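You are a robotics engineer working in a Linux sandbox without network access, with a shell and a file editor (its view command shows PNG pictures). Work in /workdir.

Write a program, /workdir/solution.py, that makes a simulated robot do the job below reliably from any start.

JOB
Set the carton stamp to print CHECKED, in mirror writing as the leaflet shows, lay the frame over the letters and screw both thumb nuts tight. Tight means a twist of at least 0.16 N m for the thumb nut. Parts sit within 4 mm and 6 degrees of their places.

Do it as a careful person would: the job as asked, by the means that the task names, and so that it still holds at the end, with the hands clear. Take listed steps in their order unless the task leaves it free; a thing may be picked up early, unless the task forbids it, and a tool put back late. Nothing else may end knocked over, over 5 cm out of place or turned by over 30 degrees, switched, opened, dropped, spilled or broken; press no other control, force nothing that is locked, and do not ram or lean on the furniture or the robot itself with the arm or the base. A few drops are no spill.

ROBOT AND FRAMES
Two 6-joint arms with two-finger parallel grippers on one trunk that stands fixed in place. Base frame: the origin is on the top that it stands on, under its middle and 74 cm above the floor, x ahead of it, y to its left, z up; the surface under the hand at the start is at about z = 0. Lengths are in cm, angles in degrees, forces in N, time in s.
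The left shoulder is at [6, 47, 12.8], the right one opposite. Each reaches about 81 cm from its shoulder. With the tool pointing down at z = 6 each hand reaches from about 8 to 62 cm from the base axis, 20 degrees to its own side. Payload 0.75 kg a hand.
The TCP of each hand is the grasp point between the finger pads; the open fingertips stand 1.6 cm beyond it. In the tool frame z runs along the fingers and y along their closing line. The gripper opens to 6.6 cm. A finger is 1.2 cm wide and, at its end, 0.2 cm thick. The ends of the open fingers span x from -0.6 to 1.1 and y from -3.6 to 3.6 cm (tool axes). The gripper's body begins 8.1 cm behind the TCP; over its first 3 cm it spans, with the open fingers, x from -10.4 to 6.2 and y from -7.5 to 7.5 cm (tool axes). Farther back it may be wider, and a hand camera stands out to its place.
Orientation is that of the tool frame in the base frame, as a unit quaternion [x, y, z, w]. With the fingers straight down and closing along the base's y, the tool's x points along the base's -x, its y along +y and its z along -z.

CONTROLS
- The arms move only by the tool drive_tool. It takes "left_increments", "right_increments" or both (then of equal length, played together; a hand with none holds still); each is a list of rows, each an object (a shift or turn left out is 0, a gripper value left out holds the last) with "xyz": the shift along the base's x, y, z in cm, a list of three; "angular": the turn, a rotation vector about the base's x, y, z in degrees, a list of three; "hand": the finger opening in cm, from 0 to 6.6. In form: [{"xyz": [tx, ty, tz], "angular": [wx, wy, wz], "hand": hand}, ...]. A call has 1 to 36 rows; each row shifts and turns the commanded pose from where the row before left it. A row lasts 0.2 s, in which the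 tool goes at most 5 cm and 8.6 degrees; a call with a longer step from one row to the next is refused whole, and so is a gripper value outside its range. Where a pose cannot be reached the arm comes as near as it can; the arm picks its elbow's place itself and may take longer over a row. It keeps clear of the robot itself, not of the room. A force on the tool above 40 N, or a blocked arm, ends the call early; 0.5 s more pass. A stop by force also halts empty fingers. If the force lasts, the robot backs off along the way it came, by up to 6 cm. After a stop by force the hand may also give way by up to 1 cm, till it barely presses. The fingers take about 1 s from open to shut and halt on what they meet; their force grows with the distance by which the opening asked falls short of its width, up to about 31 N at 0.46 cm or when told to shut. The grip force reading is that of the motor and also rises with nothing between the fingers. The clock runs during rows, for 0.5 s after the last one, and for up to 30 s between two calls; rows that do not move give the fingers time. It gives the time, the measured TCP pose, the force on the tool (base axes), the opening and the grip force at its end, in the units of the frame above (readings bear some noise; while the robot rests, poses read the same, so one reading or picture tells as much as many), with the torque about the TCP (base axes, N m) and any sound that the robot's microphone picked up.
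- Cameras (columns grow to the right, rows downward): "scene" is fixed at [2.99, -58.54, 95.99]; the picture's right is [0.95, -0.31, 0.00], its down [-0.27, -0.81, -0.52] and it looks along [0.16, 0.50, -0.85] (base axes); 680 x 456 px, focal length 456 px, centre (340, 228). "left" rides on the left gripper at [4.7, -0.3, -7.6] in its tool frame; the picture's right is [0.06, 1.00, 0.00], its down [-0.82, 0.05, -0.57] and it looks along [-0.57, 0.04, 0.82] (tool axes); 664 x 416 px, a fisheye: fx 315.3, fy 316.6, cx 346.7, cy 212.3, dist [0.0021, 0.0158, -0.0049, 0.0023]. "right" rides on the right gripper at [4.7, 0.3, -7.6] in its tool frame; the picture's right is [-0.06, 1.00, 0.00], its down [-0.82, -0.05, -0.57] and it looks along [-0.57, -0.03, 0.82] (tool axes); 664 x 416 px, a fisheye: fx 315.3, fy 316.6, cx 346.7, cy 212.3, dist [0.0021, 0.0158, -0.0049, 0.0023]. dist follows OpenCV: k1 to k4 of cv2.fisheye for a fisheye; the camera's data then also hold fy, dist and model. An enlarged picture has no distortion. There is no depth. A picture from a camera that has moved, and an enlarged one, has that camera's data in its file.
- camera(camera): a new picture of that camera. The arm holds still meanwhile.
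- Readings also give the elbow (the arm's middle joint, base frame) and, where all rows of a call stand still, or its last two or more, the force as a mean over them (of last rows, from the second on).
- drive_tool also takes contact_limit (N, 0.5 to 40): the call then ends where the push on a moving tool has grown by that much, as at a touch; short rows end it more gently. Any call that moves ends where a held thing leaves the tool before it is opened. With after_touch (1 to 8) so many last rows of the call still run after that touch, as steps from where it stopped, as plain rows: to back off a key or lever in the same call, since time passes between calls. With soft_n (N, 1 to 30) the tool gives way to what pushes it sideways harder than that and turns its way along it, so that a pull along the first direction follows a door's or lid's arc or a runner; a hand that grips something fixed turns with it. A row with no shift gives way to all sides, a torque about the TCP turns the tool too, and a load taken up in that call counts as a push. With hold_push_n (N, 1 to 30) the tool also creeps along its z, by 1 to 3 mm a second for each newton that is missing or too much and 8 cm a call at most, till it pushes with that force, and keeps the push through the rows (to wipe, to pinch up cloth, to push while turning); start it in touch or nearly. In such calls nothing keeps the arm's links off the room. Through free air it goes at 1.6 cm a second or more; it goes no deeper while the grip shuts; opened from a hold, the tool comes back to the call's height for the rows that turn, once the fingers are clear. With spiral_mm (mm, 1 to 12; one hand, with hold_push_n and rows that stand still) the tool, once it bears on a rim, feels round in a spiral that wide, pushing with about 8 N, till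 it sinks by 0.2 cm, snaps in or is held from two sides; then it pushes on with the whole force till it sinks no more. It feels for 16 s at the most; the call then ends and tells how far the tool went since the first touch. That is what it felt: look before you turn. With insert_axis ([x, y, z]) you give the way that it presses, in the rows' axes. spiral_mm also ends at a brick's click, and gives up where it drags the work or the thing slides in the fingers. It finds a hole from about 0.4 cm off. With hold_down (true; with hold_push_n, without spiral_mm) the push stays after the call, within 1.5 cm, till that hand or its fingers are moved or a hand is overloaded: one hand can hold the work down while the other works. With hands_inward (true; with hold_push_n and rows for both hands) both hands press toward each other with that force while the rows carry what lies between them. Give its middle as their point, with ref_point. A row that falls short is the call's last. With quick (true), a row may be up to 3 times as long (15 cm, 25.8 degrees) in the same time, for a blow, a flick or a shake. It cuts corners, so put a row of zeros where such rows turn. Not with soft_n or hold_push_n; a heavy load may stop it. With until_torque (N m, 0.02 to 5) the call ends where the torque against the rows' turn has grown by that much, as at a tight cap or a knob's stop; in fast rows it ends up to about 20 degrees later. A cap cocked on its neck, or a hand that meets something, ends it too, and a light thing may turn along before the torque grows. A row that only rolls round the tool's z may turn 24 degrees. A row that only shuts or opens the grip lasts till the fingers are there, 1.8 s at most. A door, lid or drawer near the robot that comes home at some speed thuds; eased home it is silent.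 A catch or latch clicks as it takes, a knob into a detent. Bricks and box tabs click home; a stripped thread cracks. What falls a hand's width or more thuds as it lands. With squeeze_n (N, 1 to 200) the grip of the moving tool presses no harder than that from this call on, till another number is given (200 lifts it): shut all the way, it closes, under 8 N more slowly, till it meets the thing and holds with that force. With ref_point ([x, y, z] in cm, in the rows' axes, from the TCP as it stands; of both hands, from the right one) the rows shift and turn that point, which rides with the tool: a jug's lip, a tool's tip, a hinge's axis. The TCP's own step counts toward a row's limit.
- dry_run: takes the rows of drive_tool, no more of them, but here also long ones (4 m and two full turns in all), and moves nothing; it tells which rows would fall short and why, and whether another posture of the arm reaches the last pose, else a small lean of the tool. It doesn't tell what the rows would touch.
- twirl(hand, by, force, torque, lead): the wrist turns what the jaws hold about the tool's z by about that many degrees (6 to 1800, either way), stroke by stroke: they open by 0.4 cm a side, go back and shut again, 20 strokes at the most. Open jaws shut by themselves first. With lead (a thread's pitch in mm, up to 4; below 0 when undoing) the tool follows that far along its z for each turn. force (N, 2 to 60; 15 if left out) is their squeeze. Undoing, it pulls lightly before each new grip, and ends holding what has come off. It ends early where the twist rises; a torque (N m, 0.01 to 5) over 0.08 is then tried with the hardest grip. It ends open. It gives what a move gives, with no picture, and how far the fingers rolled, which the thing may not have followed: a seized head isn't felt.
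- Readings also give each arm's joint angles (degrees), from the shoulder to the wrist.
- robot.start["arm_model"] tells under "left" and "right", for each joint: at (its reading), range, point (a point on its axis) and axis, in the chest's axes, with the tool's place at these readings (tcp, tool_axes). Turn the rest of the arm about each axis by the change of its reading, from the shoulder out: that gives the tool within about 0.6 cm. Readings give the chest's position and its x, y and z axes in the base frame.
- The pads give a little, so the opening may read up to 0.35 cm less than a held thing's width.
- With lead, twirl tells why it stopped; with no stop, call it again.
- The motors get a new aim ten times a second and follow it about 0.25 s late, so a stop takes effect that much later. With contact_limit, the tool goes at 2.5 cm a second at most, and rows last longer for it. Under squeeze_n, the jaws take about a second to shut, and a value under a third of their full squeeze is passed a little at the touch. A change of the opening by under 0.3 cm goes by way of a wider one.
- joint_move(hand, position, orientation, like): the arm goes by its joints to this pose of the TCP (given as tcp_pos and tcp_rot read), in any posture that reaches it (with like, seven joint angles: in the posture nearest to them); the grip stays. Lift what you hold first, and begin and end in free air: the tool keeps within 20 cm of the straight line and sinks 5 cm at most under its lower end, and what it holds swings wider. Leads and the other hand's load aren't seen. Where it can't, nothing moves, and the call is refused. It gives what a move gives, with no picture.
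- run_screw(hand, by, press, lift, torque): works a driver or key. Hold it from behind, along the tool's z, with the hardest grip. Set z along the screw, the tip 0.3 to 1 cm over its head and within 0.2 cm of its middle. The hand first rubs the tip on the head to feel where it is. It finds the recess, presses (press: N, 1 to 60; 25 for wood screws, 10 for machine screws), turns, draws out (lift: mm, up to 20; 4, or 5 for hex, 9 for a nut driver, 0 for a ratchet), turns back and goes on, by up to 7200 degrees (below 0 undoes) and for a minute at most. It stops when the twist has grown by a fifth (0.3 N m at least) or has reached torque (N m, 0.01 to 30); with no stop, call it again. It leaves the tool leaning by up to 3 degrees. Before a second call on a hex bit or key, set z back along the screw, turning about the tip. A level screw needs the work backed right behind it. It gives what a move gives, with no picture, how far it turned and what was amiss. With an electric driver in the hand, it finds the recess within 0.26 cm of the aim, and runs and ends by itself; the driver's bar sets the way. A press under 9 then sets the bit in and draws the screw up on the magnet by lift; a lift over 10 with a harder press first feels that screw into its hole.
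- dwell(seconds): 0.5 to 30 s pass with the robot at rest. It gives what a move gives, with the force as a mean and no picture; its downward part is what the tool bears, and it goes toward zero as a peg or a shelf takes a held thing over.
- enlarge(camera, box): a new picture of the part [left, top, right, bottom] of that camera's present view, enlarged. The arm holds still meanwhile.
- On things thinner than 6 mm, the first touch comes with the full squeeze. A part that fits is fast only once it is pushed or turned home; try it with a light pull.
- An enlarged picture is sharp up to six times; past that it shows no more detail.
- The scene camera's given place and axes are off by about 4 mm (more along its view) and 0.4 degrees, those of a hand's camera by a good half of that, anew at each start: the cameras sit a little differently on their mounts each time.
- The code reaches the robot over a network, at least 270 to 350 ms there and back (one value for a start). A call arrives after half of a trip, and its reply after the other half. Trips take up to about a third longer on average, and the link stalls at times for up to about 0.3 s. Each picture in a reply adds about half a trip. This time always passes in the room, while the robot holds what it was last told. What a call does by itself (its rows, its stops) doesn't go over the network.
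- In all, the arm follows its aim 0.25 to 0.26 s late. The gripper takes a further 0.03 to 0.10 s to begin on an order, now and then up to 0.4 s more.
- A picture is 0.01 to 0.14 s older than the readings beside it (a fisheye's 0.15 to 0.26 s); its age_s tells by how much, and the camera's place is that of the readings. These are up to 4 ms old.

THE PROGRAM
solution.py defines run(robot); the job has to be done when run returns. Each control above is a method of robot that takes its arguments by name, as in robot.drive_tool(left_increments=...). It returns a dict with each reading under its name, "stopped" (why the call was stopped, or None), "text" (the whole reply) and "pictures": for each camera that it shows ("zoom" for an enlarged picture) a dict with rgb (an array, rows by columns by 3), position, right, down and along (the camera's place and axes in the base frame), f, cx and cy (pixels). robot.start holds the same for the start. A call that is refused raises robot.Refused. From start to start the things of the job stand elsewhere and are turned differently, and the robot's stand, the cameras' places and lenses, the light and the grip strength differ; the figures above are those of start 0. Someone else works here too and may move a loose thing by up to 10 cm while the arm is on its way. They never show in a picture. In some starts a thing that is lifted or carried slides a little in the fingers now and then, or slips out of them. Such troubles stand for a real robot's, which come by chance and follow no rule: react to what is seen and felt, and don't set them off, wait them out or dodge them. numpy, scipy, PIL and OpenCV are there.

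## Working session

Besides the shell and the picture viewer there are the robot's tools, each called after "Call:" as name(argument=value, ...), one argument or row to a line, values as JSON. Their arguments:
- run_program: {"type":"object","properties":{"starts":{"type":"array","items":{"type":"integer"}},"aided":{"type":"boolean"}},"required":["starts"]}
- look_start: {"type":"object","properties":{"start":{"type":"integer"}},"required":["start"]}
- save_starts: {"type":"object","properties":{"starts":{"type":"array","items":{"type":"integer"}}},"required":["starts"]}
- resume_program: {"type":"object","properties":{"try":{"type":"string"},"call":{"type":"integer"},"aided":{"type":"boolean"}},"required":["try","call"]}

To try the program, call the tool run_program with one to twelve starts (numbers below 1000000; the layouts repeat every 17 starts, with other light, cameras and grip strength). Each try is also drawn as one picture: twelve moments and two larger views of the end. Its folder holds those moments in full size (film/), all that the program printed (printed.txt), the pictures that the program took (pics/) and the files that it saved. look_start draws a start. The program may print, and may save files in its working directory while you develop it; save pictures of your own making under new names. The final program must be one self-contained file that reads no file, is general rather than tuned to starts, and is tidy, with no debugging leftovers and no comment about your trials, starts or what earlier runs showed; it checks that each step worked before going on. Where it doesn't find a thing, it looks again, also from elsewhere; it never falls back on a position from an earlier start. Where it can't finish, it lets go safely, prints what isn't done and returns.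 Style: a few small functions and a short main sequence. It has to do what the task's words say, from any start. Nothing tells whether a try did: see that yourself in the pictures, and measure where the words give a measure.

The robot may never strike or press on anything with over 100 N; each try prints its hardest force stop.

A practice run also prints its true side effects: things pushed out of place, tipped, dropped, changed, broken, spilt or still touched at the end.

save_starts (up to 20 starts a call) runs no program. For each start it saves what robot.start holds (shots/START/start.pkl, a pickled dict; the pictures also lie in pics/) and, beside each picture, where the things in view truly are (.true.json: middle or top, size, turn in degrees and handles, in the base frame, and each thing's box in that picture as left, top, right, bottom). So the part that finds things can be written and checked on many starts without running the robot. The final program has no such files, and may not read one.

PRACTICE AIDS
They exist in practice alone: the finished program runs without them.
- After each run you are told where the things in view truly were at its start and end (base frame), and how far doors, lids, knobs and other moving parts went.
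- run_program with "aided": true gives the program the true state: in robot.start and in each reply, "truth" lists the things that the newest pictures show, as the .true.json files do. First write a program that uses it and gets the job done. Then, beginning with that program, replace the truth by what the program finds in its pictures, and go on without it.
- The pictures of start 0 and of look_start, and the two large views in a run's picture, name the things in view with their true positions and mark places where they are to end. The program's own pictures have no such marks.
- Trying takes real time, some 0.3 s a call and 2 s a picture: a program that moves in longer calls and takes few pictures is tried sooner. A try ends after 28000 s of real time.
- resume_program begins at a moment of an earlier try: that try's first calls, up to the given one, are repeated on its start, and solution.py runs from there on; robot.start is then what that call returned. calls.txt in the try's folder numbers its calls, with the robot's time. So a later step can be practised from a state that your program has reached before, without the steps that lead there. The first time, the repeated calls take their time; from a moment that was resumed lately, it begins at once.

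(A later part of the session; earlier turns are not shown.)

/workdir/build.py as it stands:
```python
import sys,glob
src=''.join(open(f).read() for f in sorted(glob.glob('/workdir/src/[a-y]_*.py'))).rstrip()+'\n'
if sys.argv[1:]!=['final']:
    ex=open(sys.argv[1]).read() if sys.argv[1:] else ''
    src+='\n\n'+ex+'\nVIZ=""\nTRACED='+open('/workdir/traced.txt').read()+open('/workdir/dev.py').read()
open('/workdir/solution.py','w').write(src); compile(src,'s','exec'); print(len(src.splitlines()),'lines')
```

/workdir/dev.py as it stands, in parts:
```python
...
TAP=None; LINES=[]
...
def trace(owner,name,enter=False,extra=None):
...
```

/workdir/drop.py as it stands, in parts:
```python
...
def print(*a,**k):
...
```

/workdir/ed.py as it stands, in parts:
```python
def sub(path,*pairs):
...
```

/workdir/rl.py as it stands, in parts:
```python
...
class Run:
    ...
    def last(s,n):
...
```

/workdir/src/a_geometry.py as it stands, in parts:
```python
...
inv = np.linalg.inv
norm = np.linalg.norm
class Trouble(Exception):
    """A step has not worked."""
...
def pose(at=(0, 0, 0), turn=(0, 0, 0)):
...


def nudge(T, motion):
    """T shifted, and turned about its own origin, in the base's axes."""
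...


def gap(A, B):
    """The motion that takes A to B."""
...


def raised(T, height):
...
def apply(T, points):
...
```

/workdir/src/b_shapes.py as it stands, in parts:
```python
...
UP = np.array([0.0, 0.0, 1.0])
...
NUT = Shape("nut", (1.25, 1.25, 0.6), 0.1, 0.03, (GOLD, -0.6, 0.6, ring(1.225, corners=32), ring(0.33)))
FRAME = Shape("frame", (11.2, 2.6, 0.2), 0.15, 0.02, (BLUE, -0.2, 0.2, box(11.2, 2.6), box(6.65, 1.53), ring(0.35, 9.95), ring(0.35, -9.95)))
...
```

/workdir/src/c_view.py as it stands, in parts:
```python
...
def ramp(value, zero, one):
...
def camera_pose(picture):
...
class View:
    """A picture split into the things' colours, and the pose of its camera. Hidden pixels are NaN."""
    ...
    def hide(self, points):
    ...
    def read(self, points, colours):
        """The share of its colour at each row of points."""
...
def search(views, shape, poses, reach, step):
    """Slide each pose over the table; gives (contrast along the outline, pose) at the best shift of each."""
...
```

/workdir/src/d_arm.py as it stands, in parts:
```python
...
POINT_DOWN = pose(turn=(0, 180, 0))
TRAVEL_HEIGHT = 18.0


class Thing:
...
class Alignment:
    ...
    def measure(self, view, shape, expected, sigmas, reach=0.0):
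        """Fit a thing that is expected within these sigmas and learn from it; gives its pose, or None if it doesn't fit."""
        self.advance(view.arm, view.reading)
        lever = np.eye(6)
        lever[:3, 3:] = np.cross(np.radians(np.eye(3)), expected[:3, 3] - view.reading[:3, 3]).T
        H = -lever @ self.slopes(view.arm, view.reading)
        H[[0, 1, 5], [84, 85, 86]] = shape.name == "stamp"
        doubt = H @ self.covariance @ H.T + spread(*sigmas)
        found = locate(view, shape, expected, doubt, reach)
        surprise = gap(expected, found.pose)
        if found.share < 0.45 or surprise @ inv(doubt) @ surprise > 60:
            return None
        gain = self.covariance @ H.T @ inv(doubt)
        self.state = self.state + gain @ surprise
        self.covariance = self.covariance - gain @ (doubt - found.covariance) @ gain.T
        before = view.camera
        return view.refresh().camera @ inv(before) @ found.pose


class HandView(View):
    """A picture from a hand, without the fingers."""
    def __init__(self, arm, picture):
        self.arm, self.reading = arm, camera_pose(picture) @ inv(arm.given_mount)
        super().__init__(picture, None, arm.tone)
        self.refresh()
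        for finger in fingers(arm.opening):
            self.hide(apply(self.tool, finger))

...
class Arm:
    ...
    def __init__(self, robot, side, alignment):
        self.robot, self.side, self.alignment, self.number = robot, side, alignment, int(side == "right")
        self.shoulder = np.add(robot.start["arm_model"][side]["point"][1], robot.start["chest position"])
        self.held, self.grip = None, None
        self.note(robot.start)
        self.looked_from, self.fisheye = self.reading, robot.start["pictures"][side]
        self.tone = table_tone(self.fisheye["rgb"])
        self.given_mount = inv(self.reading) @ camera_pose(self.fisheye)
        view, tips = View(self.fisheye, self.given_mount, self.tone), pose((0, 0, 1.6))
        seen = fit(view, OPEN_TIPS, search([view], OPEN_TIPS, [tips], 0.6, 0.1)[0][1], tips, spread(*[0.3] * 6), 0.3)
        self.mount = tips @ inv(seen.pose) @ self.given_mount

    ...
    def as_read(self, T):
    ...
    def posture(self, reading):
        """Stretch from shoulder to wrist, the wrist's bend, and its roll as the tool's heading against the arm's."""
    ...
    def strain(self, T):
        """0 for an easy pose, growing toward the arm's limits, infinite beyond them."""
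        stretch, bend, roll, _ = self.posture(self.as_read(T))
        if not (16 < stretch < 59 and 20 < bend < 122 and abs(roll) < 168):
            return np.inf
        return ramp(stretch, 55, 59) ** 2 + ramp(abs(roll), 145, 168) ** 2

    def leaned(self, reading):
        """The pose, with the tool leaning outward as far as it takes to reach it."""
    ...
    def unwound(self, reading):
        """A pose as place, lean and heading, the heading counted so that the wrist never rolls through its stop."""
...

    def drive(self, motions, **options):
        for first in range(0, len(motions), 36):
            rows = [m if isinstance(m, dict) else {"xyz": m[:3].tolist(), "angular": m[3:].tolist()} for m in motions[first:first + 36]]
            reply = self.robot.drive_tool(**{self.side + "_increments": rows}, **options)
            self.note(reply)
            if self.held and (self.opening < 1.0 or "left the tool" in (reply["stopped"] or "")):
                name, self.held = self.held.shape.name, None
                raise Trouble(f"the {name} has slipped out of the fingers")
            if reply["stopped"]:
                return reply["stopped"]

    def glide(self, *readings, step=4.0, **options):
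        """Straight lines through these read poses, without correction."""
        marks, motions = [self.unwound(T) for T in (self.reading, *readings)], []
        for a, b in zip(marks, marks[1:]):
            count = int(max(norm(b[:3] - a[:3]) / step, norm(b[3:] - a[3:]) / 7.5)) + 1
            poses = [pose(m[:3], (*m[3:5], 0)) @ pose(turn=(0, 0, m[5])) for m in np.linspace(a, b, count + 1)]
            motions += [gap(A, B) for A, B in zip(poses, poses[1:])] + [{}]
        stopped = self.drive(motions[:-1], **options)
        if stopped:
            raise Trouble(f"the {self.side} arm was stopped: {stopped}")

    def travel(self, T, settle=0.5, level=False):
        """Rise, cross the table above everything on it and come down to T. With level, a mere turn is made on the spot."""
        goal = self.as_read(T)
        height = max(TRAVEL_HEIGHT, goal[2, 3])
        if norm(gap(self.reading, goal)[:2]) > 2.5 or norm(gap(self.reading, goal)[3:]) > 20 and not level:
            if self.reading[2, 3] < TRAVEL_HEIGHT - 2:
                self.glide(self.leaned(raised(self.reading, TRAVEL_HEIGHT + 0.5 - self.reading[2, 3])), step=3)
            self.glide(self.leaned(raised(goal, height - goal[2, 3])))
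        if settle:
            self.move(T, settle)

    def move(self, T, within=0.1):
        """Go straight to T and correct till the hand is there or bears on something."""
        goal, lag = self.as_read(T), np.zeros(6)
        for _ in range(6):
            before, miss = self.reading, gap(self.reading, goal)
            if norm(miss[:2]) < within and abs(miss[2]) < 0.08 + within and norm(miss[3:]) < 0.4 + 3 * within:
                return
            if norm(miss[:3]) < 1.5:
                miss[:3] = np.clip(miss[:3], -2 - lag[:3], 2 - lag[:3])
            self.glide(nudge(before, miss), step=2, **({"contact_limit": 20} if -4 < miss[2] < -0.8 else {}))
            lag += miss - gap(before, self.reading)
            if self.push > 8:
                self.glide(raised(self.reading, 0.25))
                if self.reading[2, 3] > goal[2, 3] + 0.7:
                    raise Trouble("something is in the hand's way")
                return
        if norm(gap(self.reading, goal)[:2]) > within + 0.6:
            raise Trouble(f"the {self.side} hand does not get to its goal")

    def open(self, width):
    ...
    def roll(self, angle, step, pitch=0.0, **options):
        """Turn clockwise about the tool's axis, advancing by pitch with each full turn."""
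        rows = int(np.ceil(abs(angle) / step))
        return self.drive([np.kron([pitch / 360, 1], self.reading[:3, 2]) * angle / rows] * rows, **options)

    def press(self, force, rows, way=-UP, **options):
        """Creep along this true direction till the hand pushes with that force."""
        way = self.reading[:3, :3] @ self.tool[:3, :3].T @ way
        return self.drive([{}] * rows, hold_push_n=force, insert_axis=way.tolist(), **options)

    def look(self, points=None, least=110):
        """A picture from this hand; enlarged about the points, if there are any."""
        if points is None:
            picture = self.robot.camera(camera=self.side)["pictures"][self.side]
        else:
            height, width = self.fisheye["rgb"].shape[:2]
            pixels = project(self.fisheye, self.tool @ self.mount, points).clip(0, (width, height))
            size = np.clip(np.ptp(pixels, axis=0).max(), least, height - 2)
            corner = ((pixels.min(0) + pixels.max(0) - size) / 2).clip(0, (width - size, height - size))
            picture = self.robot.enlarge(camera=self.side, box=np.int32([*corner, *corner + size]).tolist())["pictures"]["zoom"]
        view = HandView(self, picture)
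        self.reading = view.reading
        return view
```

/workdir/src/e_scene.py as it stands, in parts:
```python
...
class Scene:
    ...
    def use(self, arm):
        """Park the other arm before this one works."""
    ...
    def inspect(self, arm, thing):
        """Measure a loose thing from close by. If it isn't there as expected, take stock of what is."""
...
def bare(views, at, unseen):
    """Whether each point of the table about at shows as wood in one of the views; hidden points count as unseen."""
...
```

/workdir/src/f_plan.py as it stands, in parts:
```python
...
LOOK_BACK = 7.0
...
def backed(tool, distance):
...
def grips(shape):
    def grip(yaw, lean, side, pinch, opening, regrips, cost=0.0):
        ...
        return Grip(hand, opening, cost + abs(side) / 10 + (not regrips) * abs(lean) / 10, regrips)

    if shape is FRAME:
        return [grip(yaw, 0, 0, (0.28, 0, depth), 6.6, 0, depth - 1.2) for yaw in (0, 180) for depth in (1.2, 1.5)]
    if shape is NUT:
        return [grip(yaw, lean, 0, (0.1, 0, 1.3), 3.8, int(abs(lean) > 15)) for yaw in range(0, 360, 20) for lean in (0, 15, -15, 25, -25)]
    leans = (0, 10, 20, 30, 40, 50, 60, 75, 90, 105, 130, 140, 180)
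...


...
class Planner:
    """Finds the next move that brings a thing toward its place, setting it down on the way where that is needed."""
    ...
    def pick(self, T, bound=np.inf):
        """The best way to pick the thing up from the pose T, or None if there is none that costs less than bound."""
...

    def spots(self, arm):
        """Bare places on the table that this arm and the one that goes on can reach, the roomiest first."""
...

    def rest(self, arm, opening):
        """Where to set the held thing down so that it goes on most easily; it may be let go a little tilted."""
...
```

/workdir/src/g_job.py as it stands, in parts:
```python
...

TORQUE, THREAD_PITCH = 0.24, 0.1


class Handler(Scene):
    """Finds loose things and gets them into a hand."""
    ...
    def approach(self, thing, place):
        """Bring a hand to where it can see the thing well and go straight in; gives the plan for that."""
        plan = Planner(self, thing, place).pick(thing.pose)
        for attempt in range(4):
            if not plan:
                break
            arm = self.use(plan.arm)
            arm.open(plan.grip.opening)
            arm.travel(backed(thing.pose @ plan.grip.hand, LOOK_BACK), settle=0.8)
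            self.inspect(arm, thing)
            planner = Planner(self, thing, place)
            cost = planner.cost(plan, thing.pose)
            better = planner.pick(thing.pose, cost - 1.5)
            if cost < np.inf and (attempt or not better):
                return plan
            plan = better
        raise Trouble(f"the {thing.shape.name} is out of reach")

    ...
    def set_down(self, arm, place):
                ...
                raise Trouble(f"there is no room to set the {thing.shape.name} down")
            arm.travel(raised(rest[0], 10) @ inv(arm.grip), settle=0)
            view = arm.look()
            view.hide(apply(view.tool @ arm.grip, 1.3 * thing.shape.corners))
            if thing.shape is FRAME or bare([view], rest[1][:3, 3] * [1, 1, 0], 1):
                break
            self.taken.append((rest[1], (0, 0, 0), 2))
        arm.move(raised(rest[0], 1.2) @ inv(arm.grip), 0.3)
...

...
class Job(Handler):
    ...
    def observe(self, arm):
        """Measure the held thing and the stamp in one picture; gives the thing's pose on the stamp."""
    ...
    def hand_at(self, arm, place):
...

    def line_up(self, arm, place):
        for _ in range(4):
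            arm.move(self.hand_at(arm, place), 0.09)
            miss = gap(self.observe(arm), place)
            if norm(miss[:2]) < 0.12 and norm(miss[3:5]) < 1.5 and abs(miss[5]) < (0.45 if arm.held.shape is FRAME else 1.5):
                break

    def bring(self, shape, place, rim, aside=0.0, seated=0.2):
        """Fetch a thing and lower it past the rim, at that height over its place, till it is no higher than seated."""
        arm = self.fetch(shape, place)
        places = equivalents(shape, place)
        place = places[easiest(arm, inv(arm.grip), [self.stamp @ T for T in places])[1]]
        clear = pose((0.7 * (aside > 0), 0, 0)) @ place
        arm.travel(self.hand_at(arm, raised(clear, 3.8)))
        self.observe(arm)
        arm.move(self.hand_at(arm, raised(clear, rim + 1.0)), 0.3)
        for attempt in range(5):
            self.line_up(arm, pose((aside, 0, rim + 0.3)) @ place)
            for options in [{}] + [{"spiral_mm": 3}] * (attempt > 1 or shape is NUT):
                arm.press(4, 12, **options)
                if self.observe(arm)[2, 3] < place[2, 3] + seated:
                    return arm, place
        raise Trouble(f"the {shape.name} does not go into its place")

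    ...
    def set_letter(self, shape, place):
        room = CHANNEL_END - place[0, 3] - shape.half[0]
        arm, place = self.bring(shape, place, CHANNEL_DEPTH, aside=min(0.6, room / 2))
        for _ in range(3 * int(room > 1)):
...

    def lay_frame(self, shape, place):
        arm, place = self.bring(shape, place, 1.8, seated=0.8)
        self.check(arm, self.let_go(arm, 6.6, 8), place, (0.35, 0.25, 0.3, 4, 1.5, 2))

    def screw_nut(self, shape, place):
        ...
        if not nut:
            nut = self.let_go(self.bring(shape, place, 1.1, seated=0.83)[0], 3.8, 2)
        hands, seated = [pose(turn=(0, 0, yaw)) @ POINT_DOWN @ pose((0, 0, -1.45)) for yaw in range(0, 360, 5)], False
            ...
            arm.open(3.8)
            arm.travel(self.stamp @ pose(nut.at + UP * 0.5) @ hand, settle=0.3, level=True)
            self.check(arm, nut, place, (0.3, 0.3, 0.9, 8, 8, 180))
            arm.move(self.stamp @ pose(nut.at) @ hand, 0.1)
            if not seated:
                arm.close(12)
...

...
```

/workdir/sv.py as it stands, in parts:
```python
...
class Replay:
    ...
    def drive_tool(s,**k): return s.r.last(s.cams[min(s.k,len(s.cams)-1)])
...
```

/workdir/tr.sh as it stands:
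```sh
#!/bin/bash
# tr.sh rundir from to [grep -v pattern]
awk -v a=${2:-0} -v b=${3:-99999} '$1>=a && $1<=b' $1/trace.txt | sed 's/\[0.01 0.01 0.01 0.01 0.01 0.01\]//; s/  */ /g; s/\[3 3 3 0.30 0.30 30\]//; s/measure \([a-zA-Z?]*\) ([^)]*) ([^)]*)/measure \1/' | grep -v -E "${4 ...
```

```bash
cd /workdir; cat ed.py; cp -r src src_016; python3 - <<'E'
from ed import sub
sub('d_arm.py',
'''        if found.share < 0.45 or surprise @ inv(doubt) @ surprise > 60:''',
'''        if found.share < 0.45 + 0.3 * ramp(norm(surprise / [1, 1, 1, 3, 3, 3]), 0.5, 1.3) or surprise @ inv(doubt) @ surprise > 60:''',
'''        self.arm, self.reading = arm, camera_pose(picture) @ inv(arm.given_mount)
''','''        self.arm, self.reading = arm, arm.reading
''',
'''        self.given_mount = inv(self.reading) @ camera_pose(self.fisheye)
        view, tips = View(self.fisheye, self.given_mount, self.tone), pose((0, 0, 1.6))
''','''        view, tips = View(self.fisheye, inv(self.reading) @ camera_pose(self.fisheye), self.tone), pose((0, 0, 1.6))
''',
'''inv(seen.pose) @ self.given_mount''','''inv(seen.pose) @ view.camera''',
'''        """0 for an easy pose, growing toward the arm's limits, infinite beyond them."""
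        stretch, bend, roll, _ = self.posture(self.as_read(T))
        if not (16 < stretch < 59 and 20 < bend < 122 and abs(roll) < 168):
            return np.inf
        return ramp(stretch, 55, 59) ** 2 + ramp(abs(roll), 145, 168) ** 2
''','''        """0 for an easy pose, growing toward the arm's limits, infinite beyond them."""
        stretch, bend, roll, _ = self.posture(self.as_read(T))
        if not (16 < stretch < 60 and 20 < bend < 124 and abs(roll) < 172):
            return np.inf
        return ramp(stretch, 55, 59) ** 2 + ramp(abs(roll), 145, 168) ** 2 + 10 * (stretch > 59 or bend > 122 or abs(roll) > 168)
''',
'''    def drive(self, motions, **options):
        for first in range(0, len(motions), 36):
            rows = [m if isinstance(m, dict) else {"xyz": m[:3].tolist(), "angular": m[3:].tolist()} for m in motions[first:first + 36]]
            reply = self.robot.drive_tool(**{self.side + "_increments": rows}, **options)
''','''    def path(self, readings, step, turn):
        """Rows that go in straight lines through these read poses, with a halt at each corner."""
        marks, rows = [self.unwound(T) for T in (self.reading, *readings)], []
        for a, b in zip(marks, marks[1:]):
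            count = int(max(norm(b[:3] - a[:3]) / step, norm(b[3:] - a[3:]) / turn)) + 1
            poses = [pose(m[:3], (*m[3:5], 0)) @ pose(turn=(0, 0, m[5])) for m in np.linspace(a, b, count + 1)]
            rows += [row(gap(A, B)) for A, B in zip(poses, poses[1:])] + [{}]
        return rows[:-1]

    def route(self, goal):
        """Read poses that lead up and across the table, above everything on it, to over this one."""
        return [self.leaned(raised(T, max(0, TRAVEL_HEIGHT - T[2, 3]))) for T in (self.reading, goal)]

    def reaches(self, T):
        """Whether the hand can travel to T and a little lower without meeting the arm's limits or the robot itself."""
        goal = self.as_read(raised(T, -0.4))
        rows = self.path([*self.route(goal), goal], 20, 40)
        return f" {len(rows)} (" not in self.robot.dry_run(**{self.side + "_increments": rows})["text"]

    def drive(self, rows, **options):
        for first in range(0, len(rows), 36):
            reply = self.robot.drive_tool(**{self.side + "_increments": rows[first:first + 36]}, **options)
''',
'''    def glide(self, *readings, step=4.0, **options):
        """Straight lines through these read poses, without correction."""
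        marks, motions = [self.unwound(T) for T in (self.reading, *readings)], []
        for a, b in zip(marks, marks[1:]):
            count = int(max(norm(b[:3] - a[:3]) / step, norm(b[3:] - a[3:]) / 7.5)) + 1
            poses = [pose(m[:3], (*m[3:5], 0)) @ pose(turn=(0, 0, m[5])) for m in np.linspace(a, b, count + 1)]
            motions += [gap(A, B) for A, B in zip(poses, poses[1:])] + [{}]
        stopped = self.drive(motions[:-1], **options)
''','''    def glide(self, reading, step=4.0, **options):
        """Go straight to this read pose, without correction."""
        stopped = self.drive(self.path([reading], step, 7.5), **options)
''',
'''        """Rise, cross the table above everything on it and come down to T. With level, a mere turn is made on the spot."""
        goal = self.as_read(T)
        height = max(TRAVEL_HEIGHT, goal[2, 3])
        if norm(gap(self.reading, goal)[:2]) > 2.5 or norm(gap(self.reading, goal)[3:]) > 20 and not level:
            if self.reading[2, 3] < TRAVEL_HEIGHT - 2:
                self.glide(self.leaned(raised(self.reading, TRAVEL_HEIGHT + 0.5 - self.reading[2, 3])), step=3)
            self.glide(self.leaned(raised(goal, height - goal[2, 3])))
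''','''        """Go along the route and come down to T. With level, a mere turn is made on the spot."""
        goal = self.as_read(T)
        if norm(gap(self.reading, goal)[:2]) > 2.5 or norm(gap(self.reading, goal)[3:]) > 20 and not level:
            up, over = self.route(goal)
            if self.reading[2, 3] < TRAVEL_HEIGHT - 2:
                self.glide(up, step=3)
            self.glide(over)
''',
'''        if norm(gap(self.reading, goal)[:2]) > within + 0.6:
            raise Trouble(f"the {self.side} hand does not get to its goal")
''','''        if norm(gap(self.reading, goal)[:3]) > within + 0.7:
            raise Trouble(f"the {self.side} hand does not get to its goal")

    def sink(self, T, step=0.25):
        """Come down to T in short steps, each corrected sideways, till the hand is there or rests on something.

        The joints then keep turning one way, so their backlash doesn't throw the hand aside."""
        goal, resting = self.as_read(T), 0
        for _ in range(30):
            miss, touching = gap(self.reading, goal), self.push > 4.5
            resting += touching
            if miss[2] > -0.12 or resting > 3:
                return
            self.glide(nudge(self.reading, np.r_[0.7 * miss[:2], -step * (not touching), 0.7 * miss[3:]]))
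''',
'''        rows = int(np.ceil(abs(angle) / step))
        return self.drive([np.kron([pitch / 360, 1], self.reading[:3, 2]) * angle / rows] * rows, **options)''',
'''        count = int(np.ceil(abs(angle) / step))
        return self.drive([row(np.kron([pitch / 360, 1], self.reading[:3, 2]) * angle / count)] * count, **options)''',
'''    def press(self, force, rows, way=-UP, **options):''','''    def press(self, force, rows, way=-UP):''',
'''insert_axis=way.tolist(), **options)''','''insert_axis=way.tolist())''',
'''        view = HandView(self, picture)
        self.reading = view.reading
        return view
''','''        return HandView(self, picture)
''',
'''TRAVEL_HEIGHT = 18.0

''','''TRAVEL_HEIGHT = 18.3


def row(motion):
    return {"xyz": motion[:3].tolist(), "angular": motion[3:].tolist()}

''')
sub('f_plan.py',
'''        return [grip(yaw, 0, 0, (0.28, 0, depth), 6.6, 0, depth - 1.2) for yaw in (0, 180) for depth in (1.2, 1.5)]''',
'''        return [grip(yaw, lean, 0, (0.28, 0, depth), 6.6, 0, depth - 1.2) for yaw in (0, 180) for depth in (1.2, 1.5) for lean in (0, 12, -12, 24, -24)]''',
'''        return [grip(yaw, lean, 0, (0.1, 0, 1.3), 3.8, int(abs(lean) > 15)) for yaw in range(0, 360, 20) for lean in (0, 15, -15, 25, -25)]''',
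'''        return [grip(yaw, lean, 0, (0.1, 0, 1.3) if abs(lean) < 30 else (0.28, 0, 1.4), 3.8, int(abs(lean) > 15))
                for yaw in range(0, 360, 20) for lean in (0, 15, -15, 25, -25, 36, -36)]''',
'''    def spots(self, arm):''','''    def proven_pick(self, T):
        """The best pick that the robot itself finds within reach."""
        while (plan := self.pick(T)) and not self.scene.use(plan.arm).reaches(T @ plan.grip.hand):
            self.options = [option for option in self.options if option.arm is not plan.arm or option.grip is not plan.grip]
        return plan

    def spots(self, arm):''')
sub('g_job.py',
'''        plan = Planner(self, thing, place).pick(thing.pose)
        for attempt in range(4):
            if not plan:
                break
            arm = self.use(plan.arm)
            arm.open(plan.grip.opening)
            arm.travel(backed(thing.pose @ plan.grip.hand, LOOK_BACK), settle=0.8)
            self.inspect(arm, thing)
            planner = Planner(self, thing, place)
            cost = planner.cost(plan, thing.pose)
            better = planner.pick(thing.pose, cost - 1.5)
            if cost < np.inf and (attempt or not better):
                return plan
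            plan = better
''','''        for attempt in range(4):
            plan = Planner(self, thing, place).proven_pick(thing.pose)
            if not plan:
                break
            plan.arm.open(plan.grip.opening)
            plan.arm.travel(backed(thing.pose @ plan.grip.hand, LOOK_BACK), settle=0.8)
            self.inspect(plan.arm, thing)
            planner = Planner(self, thing, place)
            cost = planner.cost(plan, thing.pose)
            if cost < np.inf and (attempt or not planner.pick(thing.pose, cost - 1.5)) and plan.arm.reaches(thing.pose @ plan.grip.hand):
                return plan
''',
'''            arm.travel(raised(rest[0], 10) @ inv(arm.grip), settle=0)
            view = arm.look()
            view.hide(apply(view.tool @ arm.grip, 1.3 * thing.shape.corners))
            if thing.shape is FRAME or bare([view], rest[1][:3, 3] * [1, 1, 0], 1):
                break
''','''            arm.travel(raised(rest[0], 10) @ inv(arm.grip), settle=0)
            view = arm.look()
            view.hide(apply(view.tool @ arm.grip, 1.3 * thing.shape.corners))
            if thing.shape is FRAME or bare([view], rest[1][:3, 3] * [1, 1, 0], 1) and arm.reaches(rest[0] @ inv(arm.grip)):
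                break
''',
'''    def line_up(self, arm, place):
        for _ in range(4):
            arm.move(self.hand_at(arm, place), 0.09)
            miss = gap(self.observe(arm), place)
            if norm(miss[:2]) < 0.12 and norm(miss[3:5]) < 1.5 and abs(miss[5]) < (0.45 if arm.held.shape is FRAME else 1.5):
                break

    def bring(self, shape, place, rim, aside=0.0, seated=0.2):
        """Fetch a thing and lower it past the rim, at that height over its place, till it is no higher than seated."""
''','''    def bring(self, shape, place, rim, seated, aside=0.0):
        """Fetch a thing and lower it past the rim, at that height over its place, till it is off by less than seated (x, y, z)."""
''',
'''        clear = pose((0.7 * (aside > 0), 0, 0)) @ place
        arm.travel(self.hand_at(arm, raised(clear, 3.8)))
        self.observe(arm)
        arm.move(self.hand_at(arm, raised(clear, rim + 1.0)), 0.3)
        for attempt in range(5):
            self.line_up(arm, pose((aside, 0, rim + 0.3)) @ place)
            for options in [{}] + [{"spiral_mm": 3}] * (attempt > 1 or shape is NUT):
                arm.press(4, 12, **options)
                if self.observe(arm)[2, 3] < place[2, 3] + seated:
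                    return arm, place
''','''        clear = 0.7 * (aside > 0)
        arm.travel(self.hand_at(arm, pose((clear, 0, rim + 3)) @ place))
        for x, y in AIMS:
            for shift, step in (((clear, 0, rim + 1.3), 0.45), ((aside + x, y, rim + 0.4), 0.25), ((aside + x, y, -0.3), 0.25)):
                self.observe(arm)
                arm.sink(self.hand_at(arm, pose(shift) @ place), step)
            if (gap(place, self.observe(arm))[:3] ** 2 / np.square(seated)).sum() < 1:
                return arm, place
            arm.move(raised(arm.tool, rim + 2.2 + place[2, 3] - (inv(self.stamp) @ arm.tool @ arm.grip)[2, 3]), 0.4)
''',
'''CHANNEL_DEPTH, aside=min(0.6, room / 2))''','''CHANNEL_DEPTH, (3, 1, 0.25), aside=min(0.6, room / 2))''',
'''1.8, seated=0.8)''','''1.8, (1.5, 1, 0.8))''',
'''self.bring(shape, place, 1.1, seated=0.83)[0]''','''self.bring(shape, place, 1.1, (0.3, 0.3, 0.95))[0]''',
'''            arm.travel(self.stamp @ pose(nut.at + UP * 0.5) @ hand, settle=0.3, level=True)''',
'''            arm.travel(self.stamp @ pose(nut.at + UP * 0.7) @ hand, settle=0.3, level=True)''',
'''            arm.move(self.stamp @ pose(nut.at) @ hand, 0.1)
''','''            arm.sink(self.stamp @ pose(nut.at) @ hand, 0.2)
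''',
'''TORQUE, THREAD_PITCH = 0.24, 0.1
''','''TORQUE, THREAD_PITCH = 0.24, 0.1
# Where to aim (x, y on the stamp) in one try after another. The letters, which serve as landmarks, have some play along x.
AIMS = ((-0.04, 0), (-0.12, 0), (0.04, 0), (-0.04, 0.07), (-0.04, -0.07), (-0.22, 0), (0.1, 0), (-0.32, 0))
''')
E
cat >> dev.py <<'E'
trace(Arm,'sink',extra=lambda a,r,n:'n%d miss %s F %s'%(n,gap(a[0].tool,a[1]),TAP.last.get(a[0].side+'_contact_force')))
trace(Arm,'reaches',extra=lambda a,r,n:'' if r else TAP.last['text'][:150])
E
python3 build.py
```

```text
def sub(path,*pairs):
    p='/workdir/src/'+path; s=open(p).read()
    for a,b in zip(pairs[::2],pairs[1::2]):
        assert s.count(a)==1,(path,s.count(a),a[:70]); s=s.replace(a,b)
    open(p,'w').write(s)
1341 lines
```

```bash
cd /workdir; python3 - <<'E'
from ed import sub
sub('g_job.py',
'''            if (gap(place, self.observe(arm))[:3] ** 2 / np.square(seated)).sum() < 1:
                return arm, place
            arm.move(raised(arm.tool, rim + 2.2 + place[2, 3] - (inv(self.stamp) @ arm.tool @ arm.grip)[2, 3]), 0.4)
''','''            if (abs(gap(place, self.observe(arm))[:3]) < seated).all():
                return arm, place
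            arm.move(self.hand_at(arm, pose((aside, 0, rim + 2.2)) @ place), 0.4)
''','(3, 1, 0.25)','(3, 0.5, 0.22)','(1.5, 1, 0.8)','(0.6, 0.5, 0.8)','(0.3, 0.3, 0.95)','(0.18, 0.18, 0.83)')
E
python3 build.py
```

```text
1341 lines
```

Call:
run_program(
  starts=[20,24,27,28,30,32],
)

```text
start 20: the program ran to its end; ended at 1439 s after 870 calls; force stops 0; side effects: none; picture: runs/018_start20/film.png
truly, at the start (base frame, cm): letter d block middle [26.3, 26.1, 1.7], turned -53.0 degrees; letter e block middle [29.2, -7.0, 1.3], turned -131.0 degrees; letter k block middle [8.4, -1.4, 1.3], turned 6.0 degrees; letter c block middle [4.1, 7.9, 1.3], turned -162.0 degrees; letter e block middle [32.8, 11.0, 1.3], turned 65.0 degrees; letter h block middle [32.3, 2.3, 1.3], turned -162.0 degrees; letter c block middle [18.1, 39.4, 1.3], turned 39.0 degrees; type frame middle [24.0, -42.9, 1.6], turned -126.0 degrees; thumb nut middle [9.1, -32.5, 0.6], turned -34.0 degrees; type tray middle [23.0, 19.5, 0.5], turned -90.0 degrees; letter a block middle [26.3, 11.7, 1.7], turned -92.0 degrees; frame rest middle [24.0, -42.9, 0.7], turned -126.0 degrees; stamp leaflet middle [50.0, -1.9, 13.3], turned -102.0 degrees; carton stamp middle [20.0, -10.0, 5.8], turned -90.0 degrees
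truly, at the end (base frame, cm): letter d block middle [19.9, -4.5, 9.8], turned -90.0 degrees; letter e block middle [20.0, -11.7, 9.8], turned -90.0 degrees; letter k block middle [20.0, -8.1, 9.8], turned -90.0 degrees; letter c block middle [20.0, -10.0, 9.8], turned -90.0 degrees; letter e block middle [19.9, -6.4, 9.8], turned -90.0 degrees; letter h block middle [20.0, -13.5, 9.8], turned -90.0 degrees; letter c block middle [20.0, -15.5, 9.8], turned -90.0 degrees; type frame middle [19.9, -10.1, 9.3], turned -90.0 degrees; thumb nut middle [20.0, -20.0, 10.1], turned -129.0 degrees; thumb nut middle [20.0, -0.1, 10.1], turned -10.0 degrees; frame rest middle [24.0, -42.9, 0.7], turned -126.0 degrees; type tray middle [22.9, 19.5, 0.5], turned -90.0 degrees; carton stamp middle [20.0, -10.0, 5.8], turned -90.0 degrees; letter a block middle [26.2, 11.7, 1.7], turned -92.0 degrees
Done.
calls 870 pics 145 sim 1439 real 1882 cpu 166 troubles 0

start 24: the program ran to its end; ended at 1581 s after 943 calls; force stops 0; side effects: none; picture: runs/018_start24/film.png
truly, at the start (base frame, cm): letter d block middle [8.6, -2.3, 1.3], turned -134.0 degrees; letter e block middle [34.4, -11.9, 1.3], turned 66.0 degrees; letter k block middle [29.1, 32.7, 1.3], turned -107.0 degrees; letter c block middle [7.8, 7.0, 1.3], turned -32.0 degrees; letter e block middle [14.5, 6.6, 1.3], turned -65.0 degrees; letter h block middle [33.4, -2.6, 1.3], turned 147.0 degrees; letter c block middle [42.5, 5.8, 1.3], turned 136.0 degrees; type frame middle [27.6, -42.9, 1.6], turned -88.0 degrees; thumb nut middle [15.0, -11.2, 0.6], turned -118.0 degrees; thumb nut middle [18.2, -41.1, 0.6], turned -63.0 degrees; carton stamp middle [25.0, -15.0, 5.8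], turned -90.0 degrees; type tray middle [28.0, 14.5, 0.5], turned -90.0 degrees; letter a block middle [31.3, 6.7, 1.7], turned -92.0 degrees; stamp leaflet middle [56.3, -21.1, 13.3], turned -92.0 degrees; frame rest middle [27.6, -42.9, 0.7], turned -88.0 degrees
truly, at the end (base frame, cm): letter d block middle [25.0, -9.6, 9.8], turned -90.0 degrees; letter e block middle [24.9, -16.7, 9.8], turned -90.0 degrees; letter k block middle [25.0, -13.2, 9.8], turned -90.0 degrees; letter c block middle [25.0, -15.0, 9.8], turned -90.0 degrees; letter e block middle [25.0, -11.4, 9.8], turned -90.0 degrees; letter h block middle [25.0, -18.6, 9.8], turned -90.0 degrees; letter c block middle [25.0, -20.6, 9.8], turned -90.0 degrees; type frame middle [24.9, -15.1, 9.3], turned -90.0 degrees; thumb nut middle [25.0, -25.0, 10.1], turned 147.0 degrees; thumb nut middle [25.0, -5.1, 10.1], turned -169.0 degrees; frame rest middle [27.6, -42.9, 0.7], turned -88.0 degrees; carton stamp middle [25.0, -15.0, 5.8], turned -90.0 degrees; type tray middle [28.0, 14.5, 0.5], turned -90.0 degrees; stamp leaflet middle [56.3, -21.1, 13.3], turned -92.0 degrees; letter a block middle [31.3, 6.7, 1.7], turned -92.0 degrees
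At the E: the E is not where it was seen.
At the C: the C is not where it was seen.
At the nut: the nut has turned too far in the fingers.
Done.
calls 943 pics 152 sim 1581 real 1973 cpu 175 troubles 3

start 27: the program ran to its end; ended at 1526 s after 934 calls; force stops 0; side effects: none; picture: runs/018_start27/film.png
truly, at the start (base frame, cm): letter d block middle [15.1, 21.1, 1.3], turned 79.0 degrees; letter e block middle [38.5, -10.6, 1.3], turned -116.0 degrees; letter k block middle [30.9, 36.6, 1.3], turned 144.0 degrees; letter c block middle [47.4, 21.3, 1.3], turned 5.0 degrees; letter e block middle [20.8, 16.5, 1.3], turned -19.0 degrees; letter h block middle [40.0, 3.5, 1.3], turned 29.0 degrees; letter c block middle [17.9, -5.3, 1.3], turned 48.0 degrees; type frame middle [26.6, -39.8, 1.6], turned -94.0 degrees; thumb nut middle [15.0, -11.7, 0.6], turned 25.0 degrees; thumb nut middle [22.2, -20.6, 0.6], turned 88.0 degrees; carton stamp middle [30.0, -10.0, 5.8], turned -90.0 degrees; letter a block middle [36.3, 11.7, 1.7], turned -92.0 degrees; type tray middle [33.0, 19.5, 0.5], turned -90.0 degrees; stamp leaflet middle [61.2, -14.8, 13.3], turned -75.0 degrees
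truly, at the end (base frame, cm): letter d block middle [30.0, -4.4, 9.8], turned -90.0 degrees; letter e block middle [29.9, -11.6, 9.8], turned -90.0 degrees; letter k block middle [30.0, -8.0, 9.8], turned -90.0 degrees; letter c block middle [29.9, -15.4, 9.8], turned -90.0 degrees; letter e block middle [30.0, -6.3, 9.8], turned -90.0 degrees; letter h block middle [29.9, -13.4, 9.8], turned -90.0 degrees; letter c block middle [29.9, -9.9, 9.8], turned -90.0 degrees; type frame middle [30.0, -9.9, 9.3], turned 90.0 degrees; thumb nut middle [30.0, -19.9, 10.1], turned -81.0 degrees; thumb nut middle [30.0, -0.1, 10.1], turned 96.0 degrees; frame rest middle [26.6, -39.8, 0.7], turned -94.0 degrees; type tray middle [33.0, 19.5, 0.5], turned -90.0 degrees; carton stamp middle [30.0, -10.0, 5.8], turned -90.0 degrees; letter a block middle [36.3, 11.7, 1.7], turned -92.0 degrees
Done.
calls 934 pics 146 sim 1526 real 1908 cpu 155 troubles 0

start 28: the program ran to its end; ended at 1501 s after 874 calls; force stops 0; side effects: none; picture: runs/018_start28/film.png
truly, at the start (base frame, cm): letter d block middle [45.4, 27.6, 1.3], turned -98.0 degrees; letter e block middle [37.6, 2.5, 1.3], turned -79.0 degrees; letter k block middle [41.8, 46.8, 1.3], turned 117.0 degrees; letter c block middle [45.1, 19.4, 1.3], turned -41.0 degrees; letter e block middle [31.8, 45.4, 1.3], turned 108.0 degrees; letter h block middle [41.6, 13.0, 1.3], turned 18.0 degrees; letter c block middle [14.9, 9.0, 1.3], turned 70.0 degrees; type frame middle [37.4, -31.8, 1.6], turned -60.0 degrees; thumb nut middle [17.4, -38.1, 0.6], turned 98.0 degrees; thumb nut middle [45.2, -16.2, 0.6], turned 176.0 degrees; type tray middle [33.0, 29.5, 0.5], turned -90.0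 degrees; letter a block middle [36.3, 21.7, 1.7], turned -92.0 degrees; frame rest middle [37.4, -31.8, 0.7], turned -60.0 degrees
truly, at the end (base frame, cm): letter d block middle [30.0, 5.5, 9.8], turned -90.0 degrees; letter e block middle [30.0, -1.6, 9.8], turned -90.0 degrees; letter k block middle [30.0, 2.0, 9.8], turned -90.0 degrees; letter c block middle [30.0, -5.5, 9.8], turned -90.0 degrees; letter e block middle [30.0, 3.7, 9.8], turned -90.0 degrees; letter h block middle [29.9, -3.4, 9.8], turned 90.0 degrees; letter c block middle [29.9, 0.1, 9.8], turned -90.0 degrees; type frame middle [29.9, 0.0, 9.3], turned -90.0 degrees; thumb nut middle [30.0, 10.0, 10.1], turned 1.0 degrees; thumb nut middle [30.0, -9.9, 10.1], turned 69.0 degrees; type tray middle [33.0, 29.5, 0.5], turned -90.0 degrees; frame rest middle [37.4, -31.8, 0.7], turned -60.0 degrees; letter a block middle [36.3, 21.7, 1.7], turned -92.0 degrees
Done.
calls 874 pics 135 sim 1500 real 1931 cpu 156 troubles 0

start 30: the program ran to its end; ended at 329 s after 204 calls; force stops 0; side effects: none; picture: runs/018_start30/film.png
truly, at the start (base frame, cm): letter d block middle [35.5, 18.2, 1.3], turned -54.0 degrees; letter e block middle [26.7, 35.4, 1.3], turned 68.0 degrees; letter k block middle [5.0, 20.1, 1.3], turned 131.0 degrees; letter c block middle [0.8, 28.5, 1.3], turned -48.0 degrees; letter e block middle [30.2, 3.0, 1.3], turned -13.0 degrees; letter h block middle [7.2, 5.9, 1.3], turned -69.0 degrees; letter c block middle [0.8, 13.1, 1.3], turned -106.0 degrees; type frame middle [30.8, -30.5, 1.6], turned -83.0 degrees; thumb nut middle [20.3, -37.9, 0.6], turned 49.0 degrees; thumb nut middle [28.9, -6.5, 0.6], turned -75.0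 degrees; carton stamp middle [20.0, -10.0, 5.8], turned -90.0 degrees; letter a block middle [26.3, 11.7, 1.7], turned -92.0 degrees; stamp leaflet middle [53.6, -8.1, 13.3], turned -82.0 degrees; type tray middle [23.0, 19.5, 0.5], turned -90.0 degrees; frame rest middle [30.8, -30.5, 0.7], turned -83.0 degrees
truly, at the end (base frame, cm): letter d block middle [20.0, -4.4, 9.8], turned -90.0 degrees; letter e block middle [20.0, -6.2, 9.8], turned -90.0 degrees; letter k block middle [20.0, -8.1, 9.8], turned -90.0 degrees; letter c block middle [0.8, 28.5, 1.3], turned -48.0 degrees; letter e block middle [30.2, 3.0, 1.3], turned -13.0 degrees; letter h block middle [7.2, 5.9, 1.3], turned -69.0 degrees; letter c block middle [10.7, 12.3, 1.3], turned -90.0 degrees; type frame middle [30.8, -30.5, 1.6], turned -83.0 degrees; thumb nut middle [20.3, -37.9, 0.6], turned 49.0 degrees; thumb nut middle [28.9, -6.5, 0.6], turned -75.0 degrees; frame rest middle [30.8, -30.5, 0.7], turned -83.0 degrees; type tray middle [23.0, 19.5, 0.5], turned -90.0 degrees; carton stamp middle [20.0, -10.0, 5.8], turned -90.0 degrees; letter a block middle [26.3, 11.7, 1.7], turned -92.0 degrees
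At the C: there is no room to set the C down.
At the C: there is no room to set the C down.
At the C: there is no room to set the C down.
At the C: there is no room to set the C down.
At the C: there is no room to set the C down.
At the C: there is no room to set the C down.
At the C: there is no room to set the C down.
At the C: there is no room to set the C down.
Not done: C, E, H, C, frame, nut, nut
calls 204 pics 47 sim 329 real 439 cpu 64 troubles 1

start 32: the program ran to its end; ended at 1563 s after 885 calls; force stops 0; side effects: none; picture: runs/018_start32/film.png
truly, at the start (base frame, cm): letter d block middle [43.4, 17.0, 1.3], turned -136.0 degrees; letter e block middle [23.3, 20.4, 1.7], turned 4.0 degrees; letter k block middle [34.0, -0.6, 1.3], turned 7.0 degrees; letter c block middle [24.4, 13.2, 1.7], turned 53.0 degrees; letter e block middle [19.5, 33.3, 1.3], turned 85.0 degrees; letter h block middle [9.7, -12.9, 1.3], turned -117.0 degrees; letter c block middle [16.2, 4.5, 1.3], turned -42.0 degrees; type frame middle [31.7, -46.2, 1.6], turned -72.0 degrees; thumb nut middle [11.7, -21.0, 0.6], turned -39.0 degrees; thumb nut middle [35.8, -17.2, 0.6], turned -150.0 degrees; carton stamp middle [25.0, -15.0, 5.8], turned -90.0 degrees; type tray middle [28.0, 14.5, 0.5], turned -90.0 degrees; letter a block middle [31.3, 6.7, 1.7], turned -92.0 degrees; stamp leaflet middle [57.1, -11.2, 13.3], turned -83.0 degrees; frame rest middle [31.7, -46.2, 0.7], turned -72.0 degrees
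truly, at the end (base frame, cm): letter d block middle [24.9, -9.5, 9.8], turned -90.0 degrees; letter e block middle [24.9, -16.6, 9.8], turned -90.0 degrees; letter k block middle [24.9, -13.1, 9.8], turned -90.0 degrees; letter c block middle [24.9, -20.6, 9.8], turned -90.0 degrees; letter e block middle [24.9, -11.3, 9.8], turned -90.0 degrees; letter h block middle [24.9, -18.5, 9.8], turned 90.0 degrees; letter c block middle [25.0, -14.9, 9.8], turned -90.0 degrees; type frame middle [24.9, -14.9, 9.3], turned 90.0 degrees; thumb nut middle [25.0, -24.9, 10.1], turned -139.0 degrees; thumb nut middle [25.0, -5.1, 10.1], turned 144.0 degrees; frame rest middle [31.7, -46.2, 0.7], turned -72.0 degrees; carton stamp middle [25.0, -15.0, 5.8], turned -90.0 degrees; type tray middle [28.0, 14.5, 0.5], turned -90.0 degrees; letter a block middle [31.3, 6.7, 1.7], turned -92.0 degrees
At the C: the C is not where it was seen.
Done.
calls 885 pics 144 sim 1563 real 1957 cpu 148 troubles 1
```

```bash
cd /workdir; cat > ins.py <<'E'
import sys,glob,re
what=sys.argv[1]
for d in sorted(glob.glob(sys.argv[2])):
    try: L=open(d+'/trace.txt').read().split('\n')
    except: continue
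    on=False; out=[]; k=0; last=''
    for l in L:
        if '> lay_frame' in l or '> screw_nut' in l or '> set_letter' in l:
            on=what in l; k=0
            if on: out.append('|')
        if not on: continue
        m=re.search(r'observe +\w+ = \((\S+) (\S+) (\S+) y(\S+) t(\S+)\)',l)
        if m:
            x,y,z,w,t=map(float,m.groups()); w=(w+90)%180-90; k+=1
            if what=='screw_nut': x=x-9.95*(1 if x>0 else -1); s='%.2f,%.2f,%.2f'%(x,y,z)
            elif what=='set_letter': s='%.2f'%z
            else: s='%.2f,%.2f,%.2f,y%.1f'%(x,y,z,w)
            if k%4==0: out.append(s if what=='set_letter' else '[%s]>%s'%(last,s))
            last=s
        m=re.search(r'check +\w+ frame.*miss \[(.*)\]',l)
        if m: out.append('CHECK '+' '.join(m.group(1).split()[:2]+m.group(1).split()[5:]))
    if len(out)>1: print(d[5:].replace('start',''),' '.join(out)[:330])
E
for w in lay_frame screw_nut set_letter; do python3 ins.py $w 'runs/018*'; done;  n=$(grep '! set_letter' runs/018_start30/trace.txt | head -1 | awk '{print $1}'); ./tr.sh runs/018_start30 $((n-75)) $((n+1)) 'recognise|read_letter|measure|sink|observe|move' 220 | awk '/reaches/{c++; if(c>5 && c%4)next} {print}' | tail -28
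```

```text
018_20 | [-0.14,0.04,2.36,y0.0]>0.01,0.03,0.91,y-0.3 CHECK 0.02 -0.05 -0.55
018_24 | [-0.01,0.04,2.23,y-0.1]>-0.12,-0.02,0.62,y0.0 CHECK -0.06 -0.02 0.1
018_27 | [0.00,-0.02,2.28,y0.1]>-0.09,0.06,1.63,y-0.1 [-0.09,0.06,2.45,y-0.1]>-0.17,0.03,1.60,y0.0 [0.05,0.04,2.38,y0.0]>0.01,0.04,0.50,y0.0 CHECK -0.08 0.02 -0.05
018_28 | [0.05,0.08,2.32,y-0.1]>-0.11,-0.04,0.23,y0.2 CHECK -0.01 -0.03 0.29
018_32 | [-0.15,0.10,2.38,y0.0]>-0.06,-0.02,0.43,y-0.1 CHECK -0.1 -0.07 -0.06
018_20 | [-0.11,0.00,2.44]>-0.04,0.03,1.67 | [-0.08,-0.01,2.59]>-0.02,0.07,1.55
018_24 | [-0.05,-0.00,2.47]>-0.11,-0.00,1.49 | [0.01,-0.12,2.39]>-0.09,-0.04,1.94 | [-0.14,-0.04,2.65]>-0.03,0.05,1.56
018_27 | [-0.07,-0.07,2.46]>-0.01,0.04,1.56 | [0.04,0.14,2.65]>-0.02,0.02,1.35
018_28 | [-0.08,0.00,2.46]>-0.09,0.04,1.63 | [-0.06,-0.07,2.45]>-0.03,0.02,1.56
018_32 | [0.02,-0.00,2.46]>0.02,-0.02,1.53 | [-0.05,-0.01,2.38]>-0.02,0.02,1.59
018_20 | 0.67 | 0.77 | 0.69 | 0.74 | 0.71 | 0.65 | 0.69
018_24 | 0.72 | 0.71 | 0.65 | 0.58 | | 0.63 | 0.56 | | 0.64
018_27 | 0.75 | 0.68 | 0.66 | 0.59 | 0.73 | 0.57 | 0.66
018_28 | 0.67 | 0.73 | 0.75 | 0.67 | 0.72 | 0.52 0.58 | 0.67
018_30 | 0.76 | 0.68 | 0.75 |
018_32 | 0.72 | 0.70 | 0.70 | | 0.70 | 0.72 | 0.68 | 0.57
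 193 295.9 > set_down left (-0.20 0.00 0.75 y0.0 t0.0)
 193 295.9 ! set_down there is no room to set the C down
 193 295.9 ! recover there is no room to set the C down
 193 295.9 > recover (-0.20 0.00 0.75 y0.0 t0.0)
 193 295.9 > set_down left (-0.20 0.00 0.75 y0.0 t0.0)
 193 295.9 ! set_down there is no room to set the C down
 193 295.9 ! recover there is no room to set the C down
 193 295.9 > recover (-0.20 0.00 0.75 y0.0 t0.0)
 193 295.9 > set_down left (-0.20 0.00 0.75 y0.0 t0.0)
 193 295.9 ! set_down there is no room to set the C down
 193 295.9 ! recover there is no room to set the C down
 193 295.9 > recover (-0.20 0.00 0.75 y0.0 t0.0)
 193 295.9 > set_down left (-0.20 0.00 0.75 y0.0 t0.0)
 193 295.9 ! set_down there is no room to set the C down
 193 295.9 ! recover there is no room to set the C down
 193 295.9 > recover (-0.20 0.00 0.75 y0.0 t0.0)
 193 295.9 > set_down left (-0.20 0.00 0.75 y0.0 t0.0)
 193 295.9 ! set_down there is no room to set the C down
 193 295.9 ! recover there is no room to set the C down
 193 295.9 > recover (-0.20 0.00 0.75 y0.0 t0.0)
 193 295.9 > set_down left (-0.20 0.00 0.75 y0.0 t0.0)
 193 295.9 ! set_down there is no room to set the C down
 193 295.9 ! recover there is no room to set the C down
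 193 295.9 > recover (-0.20 0.00 0.75 y0.0 t0.0)
 193 295.9 > set_down left (-0.20 0.00 0.75 y0.0 t0.0)
 193 295.9 ! set_down there is no room to set the C down
 193 295.9 ! recover there is no room to set the C down
 193 295.9 > set_down left (0.00 0.00 0.00 y0.0 t0.0)
```

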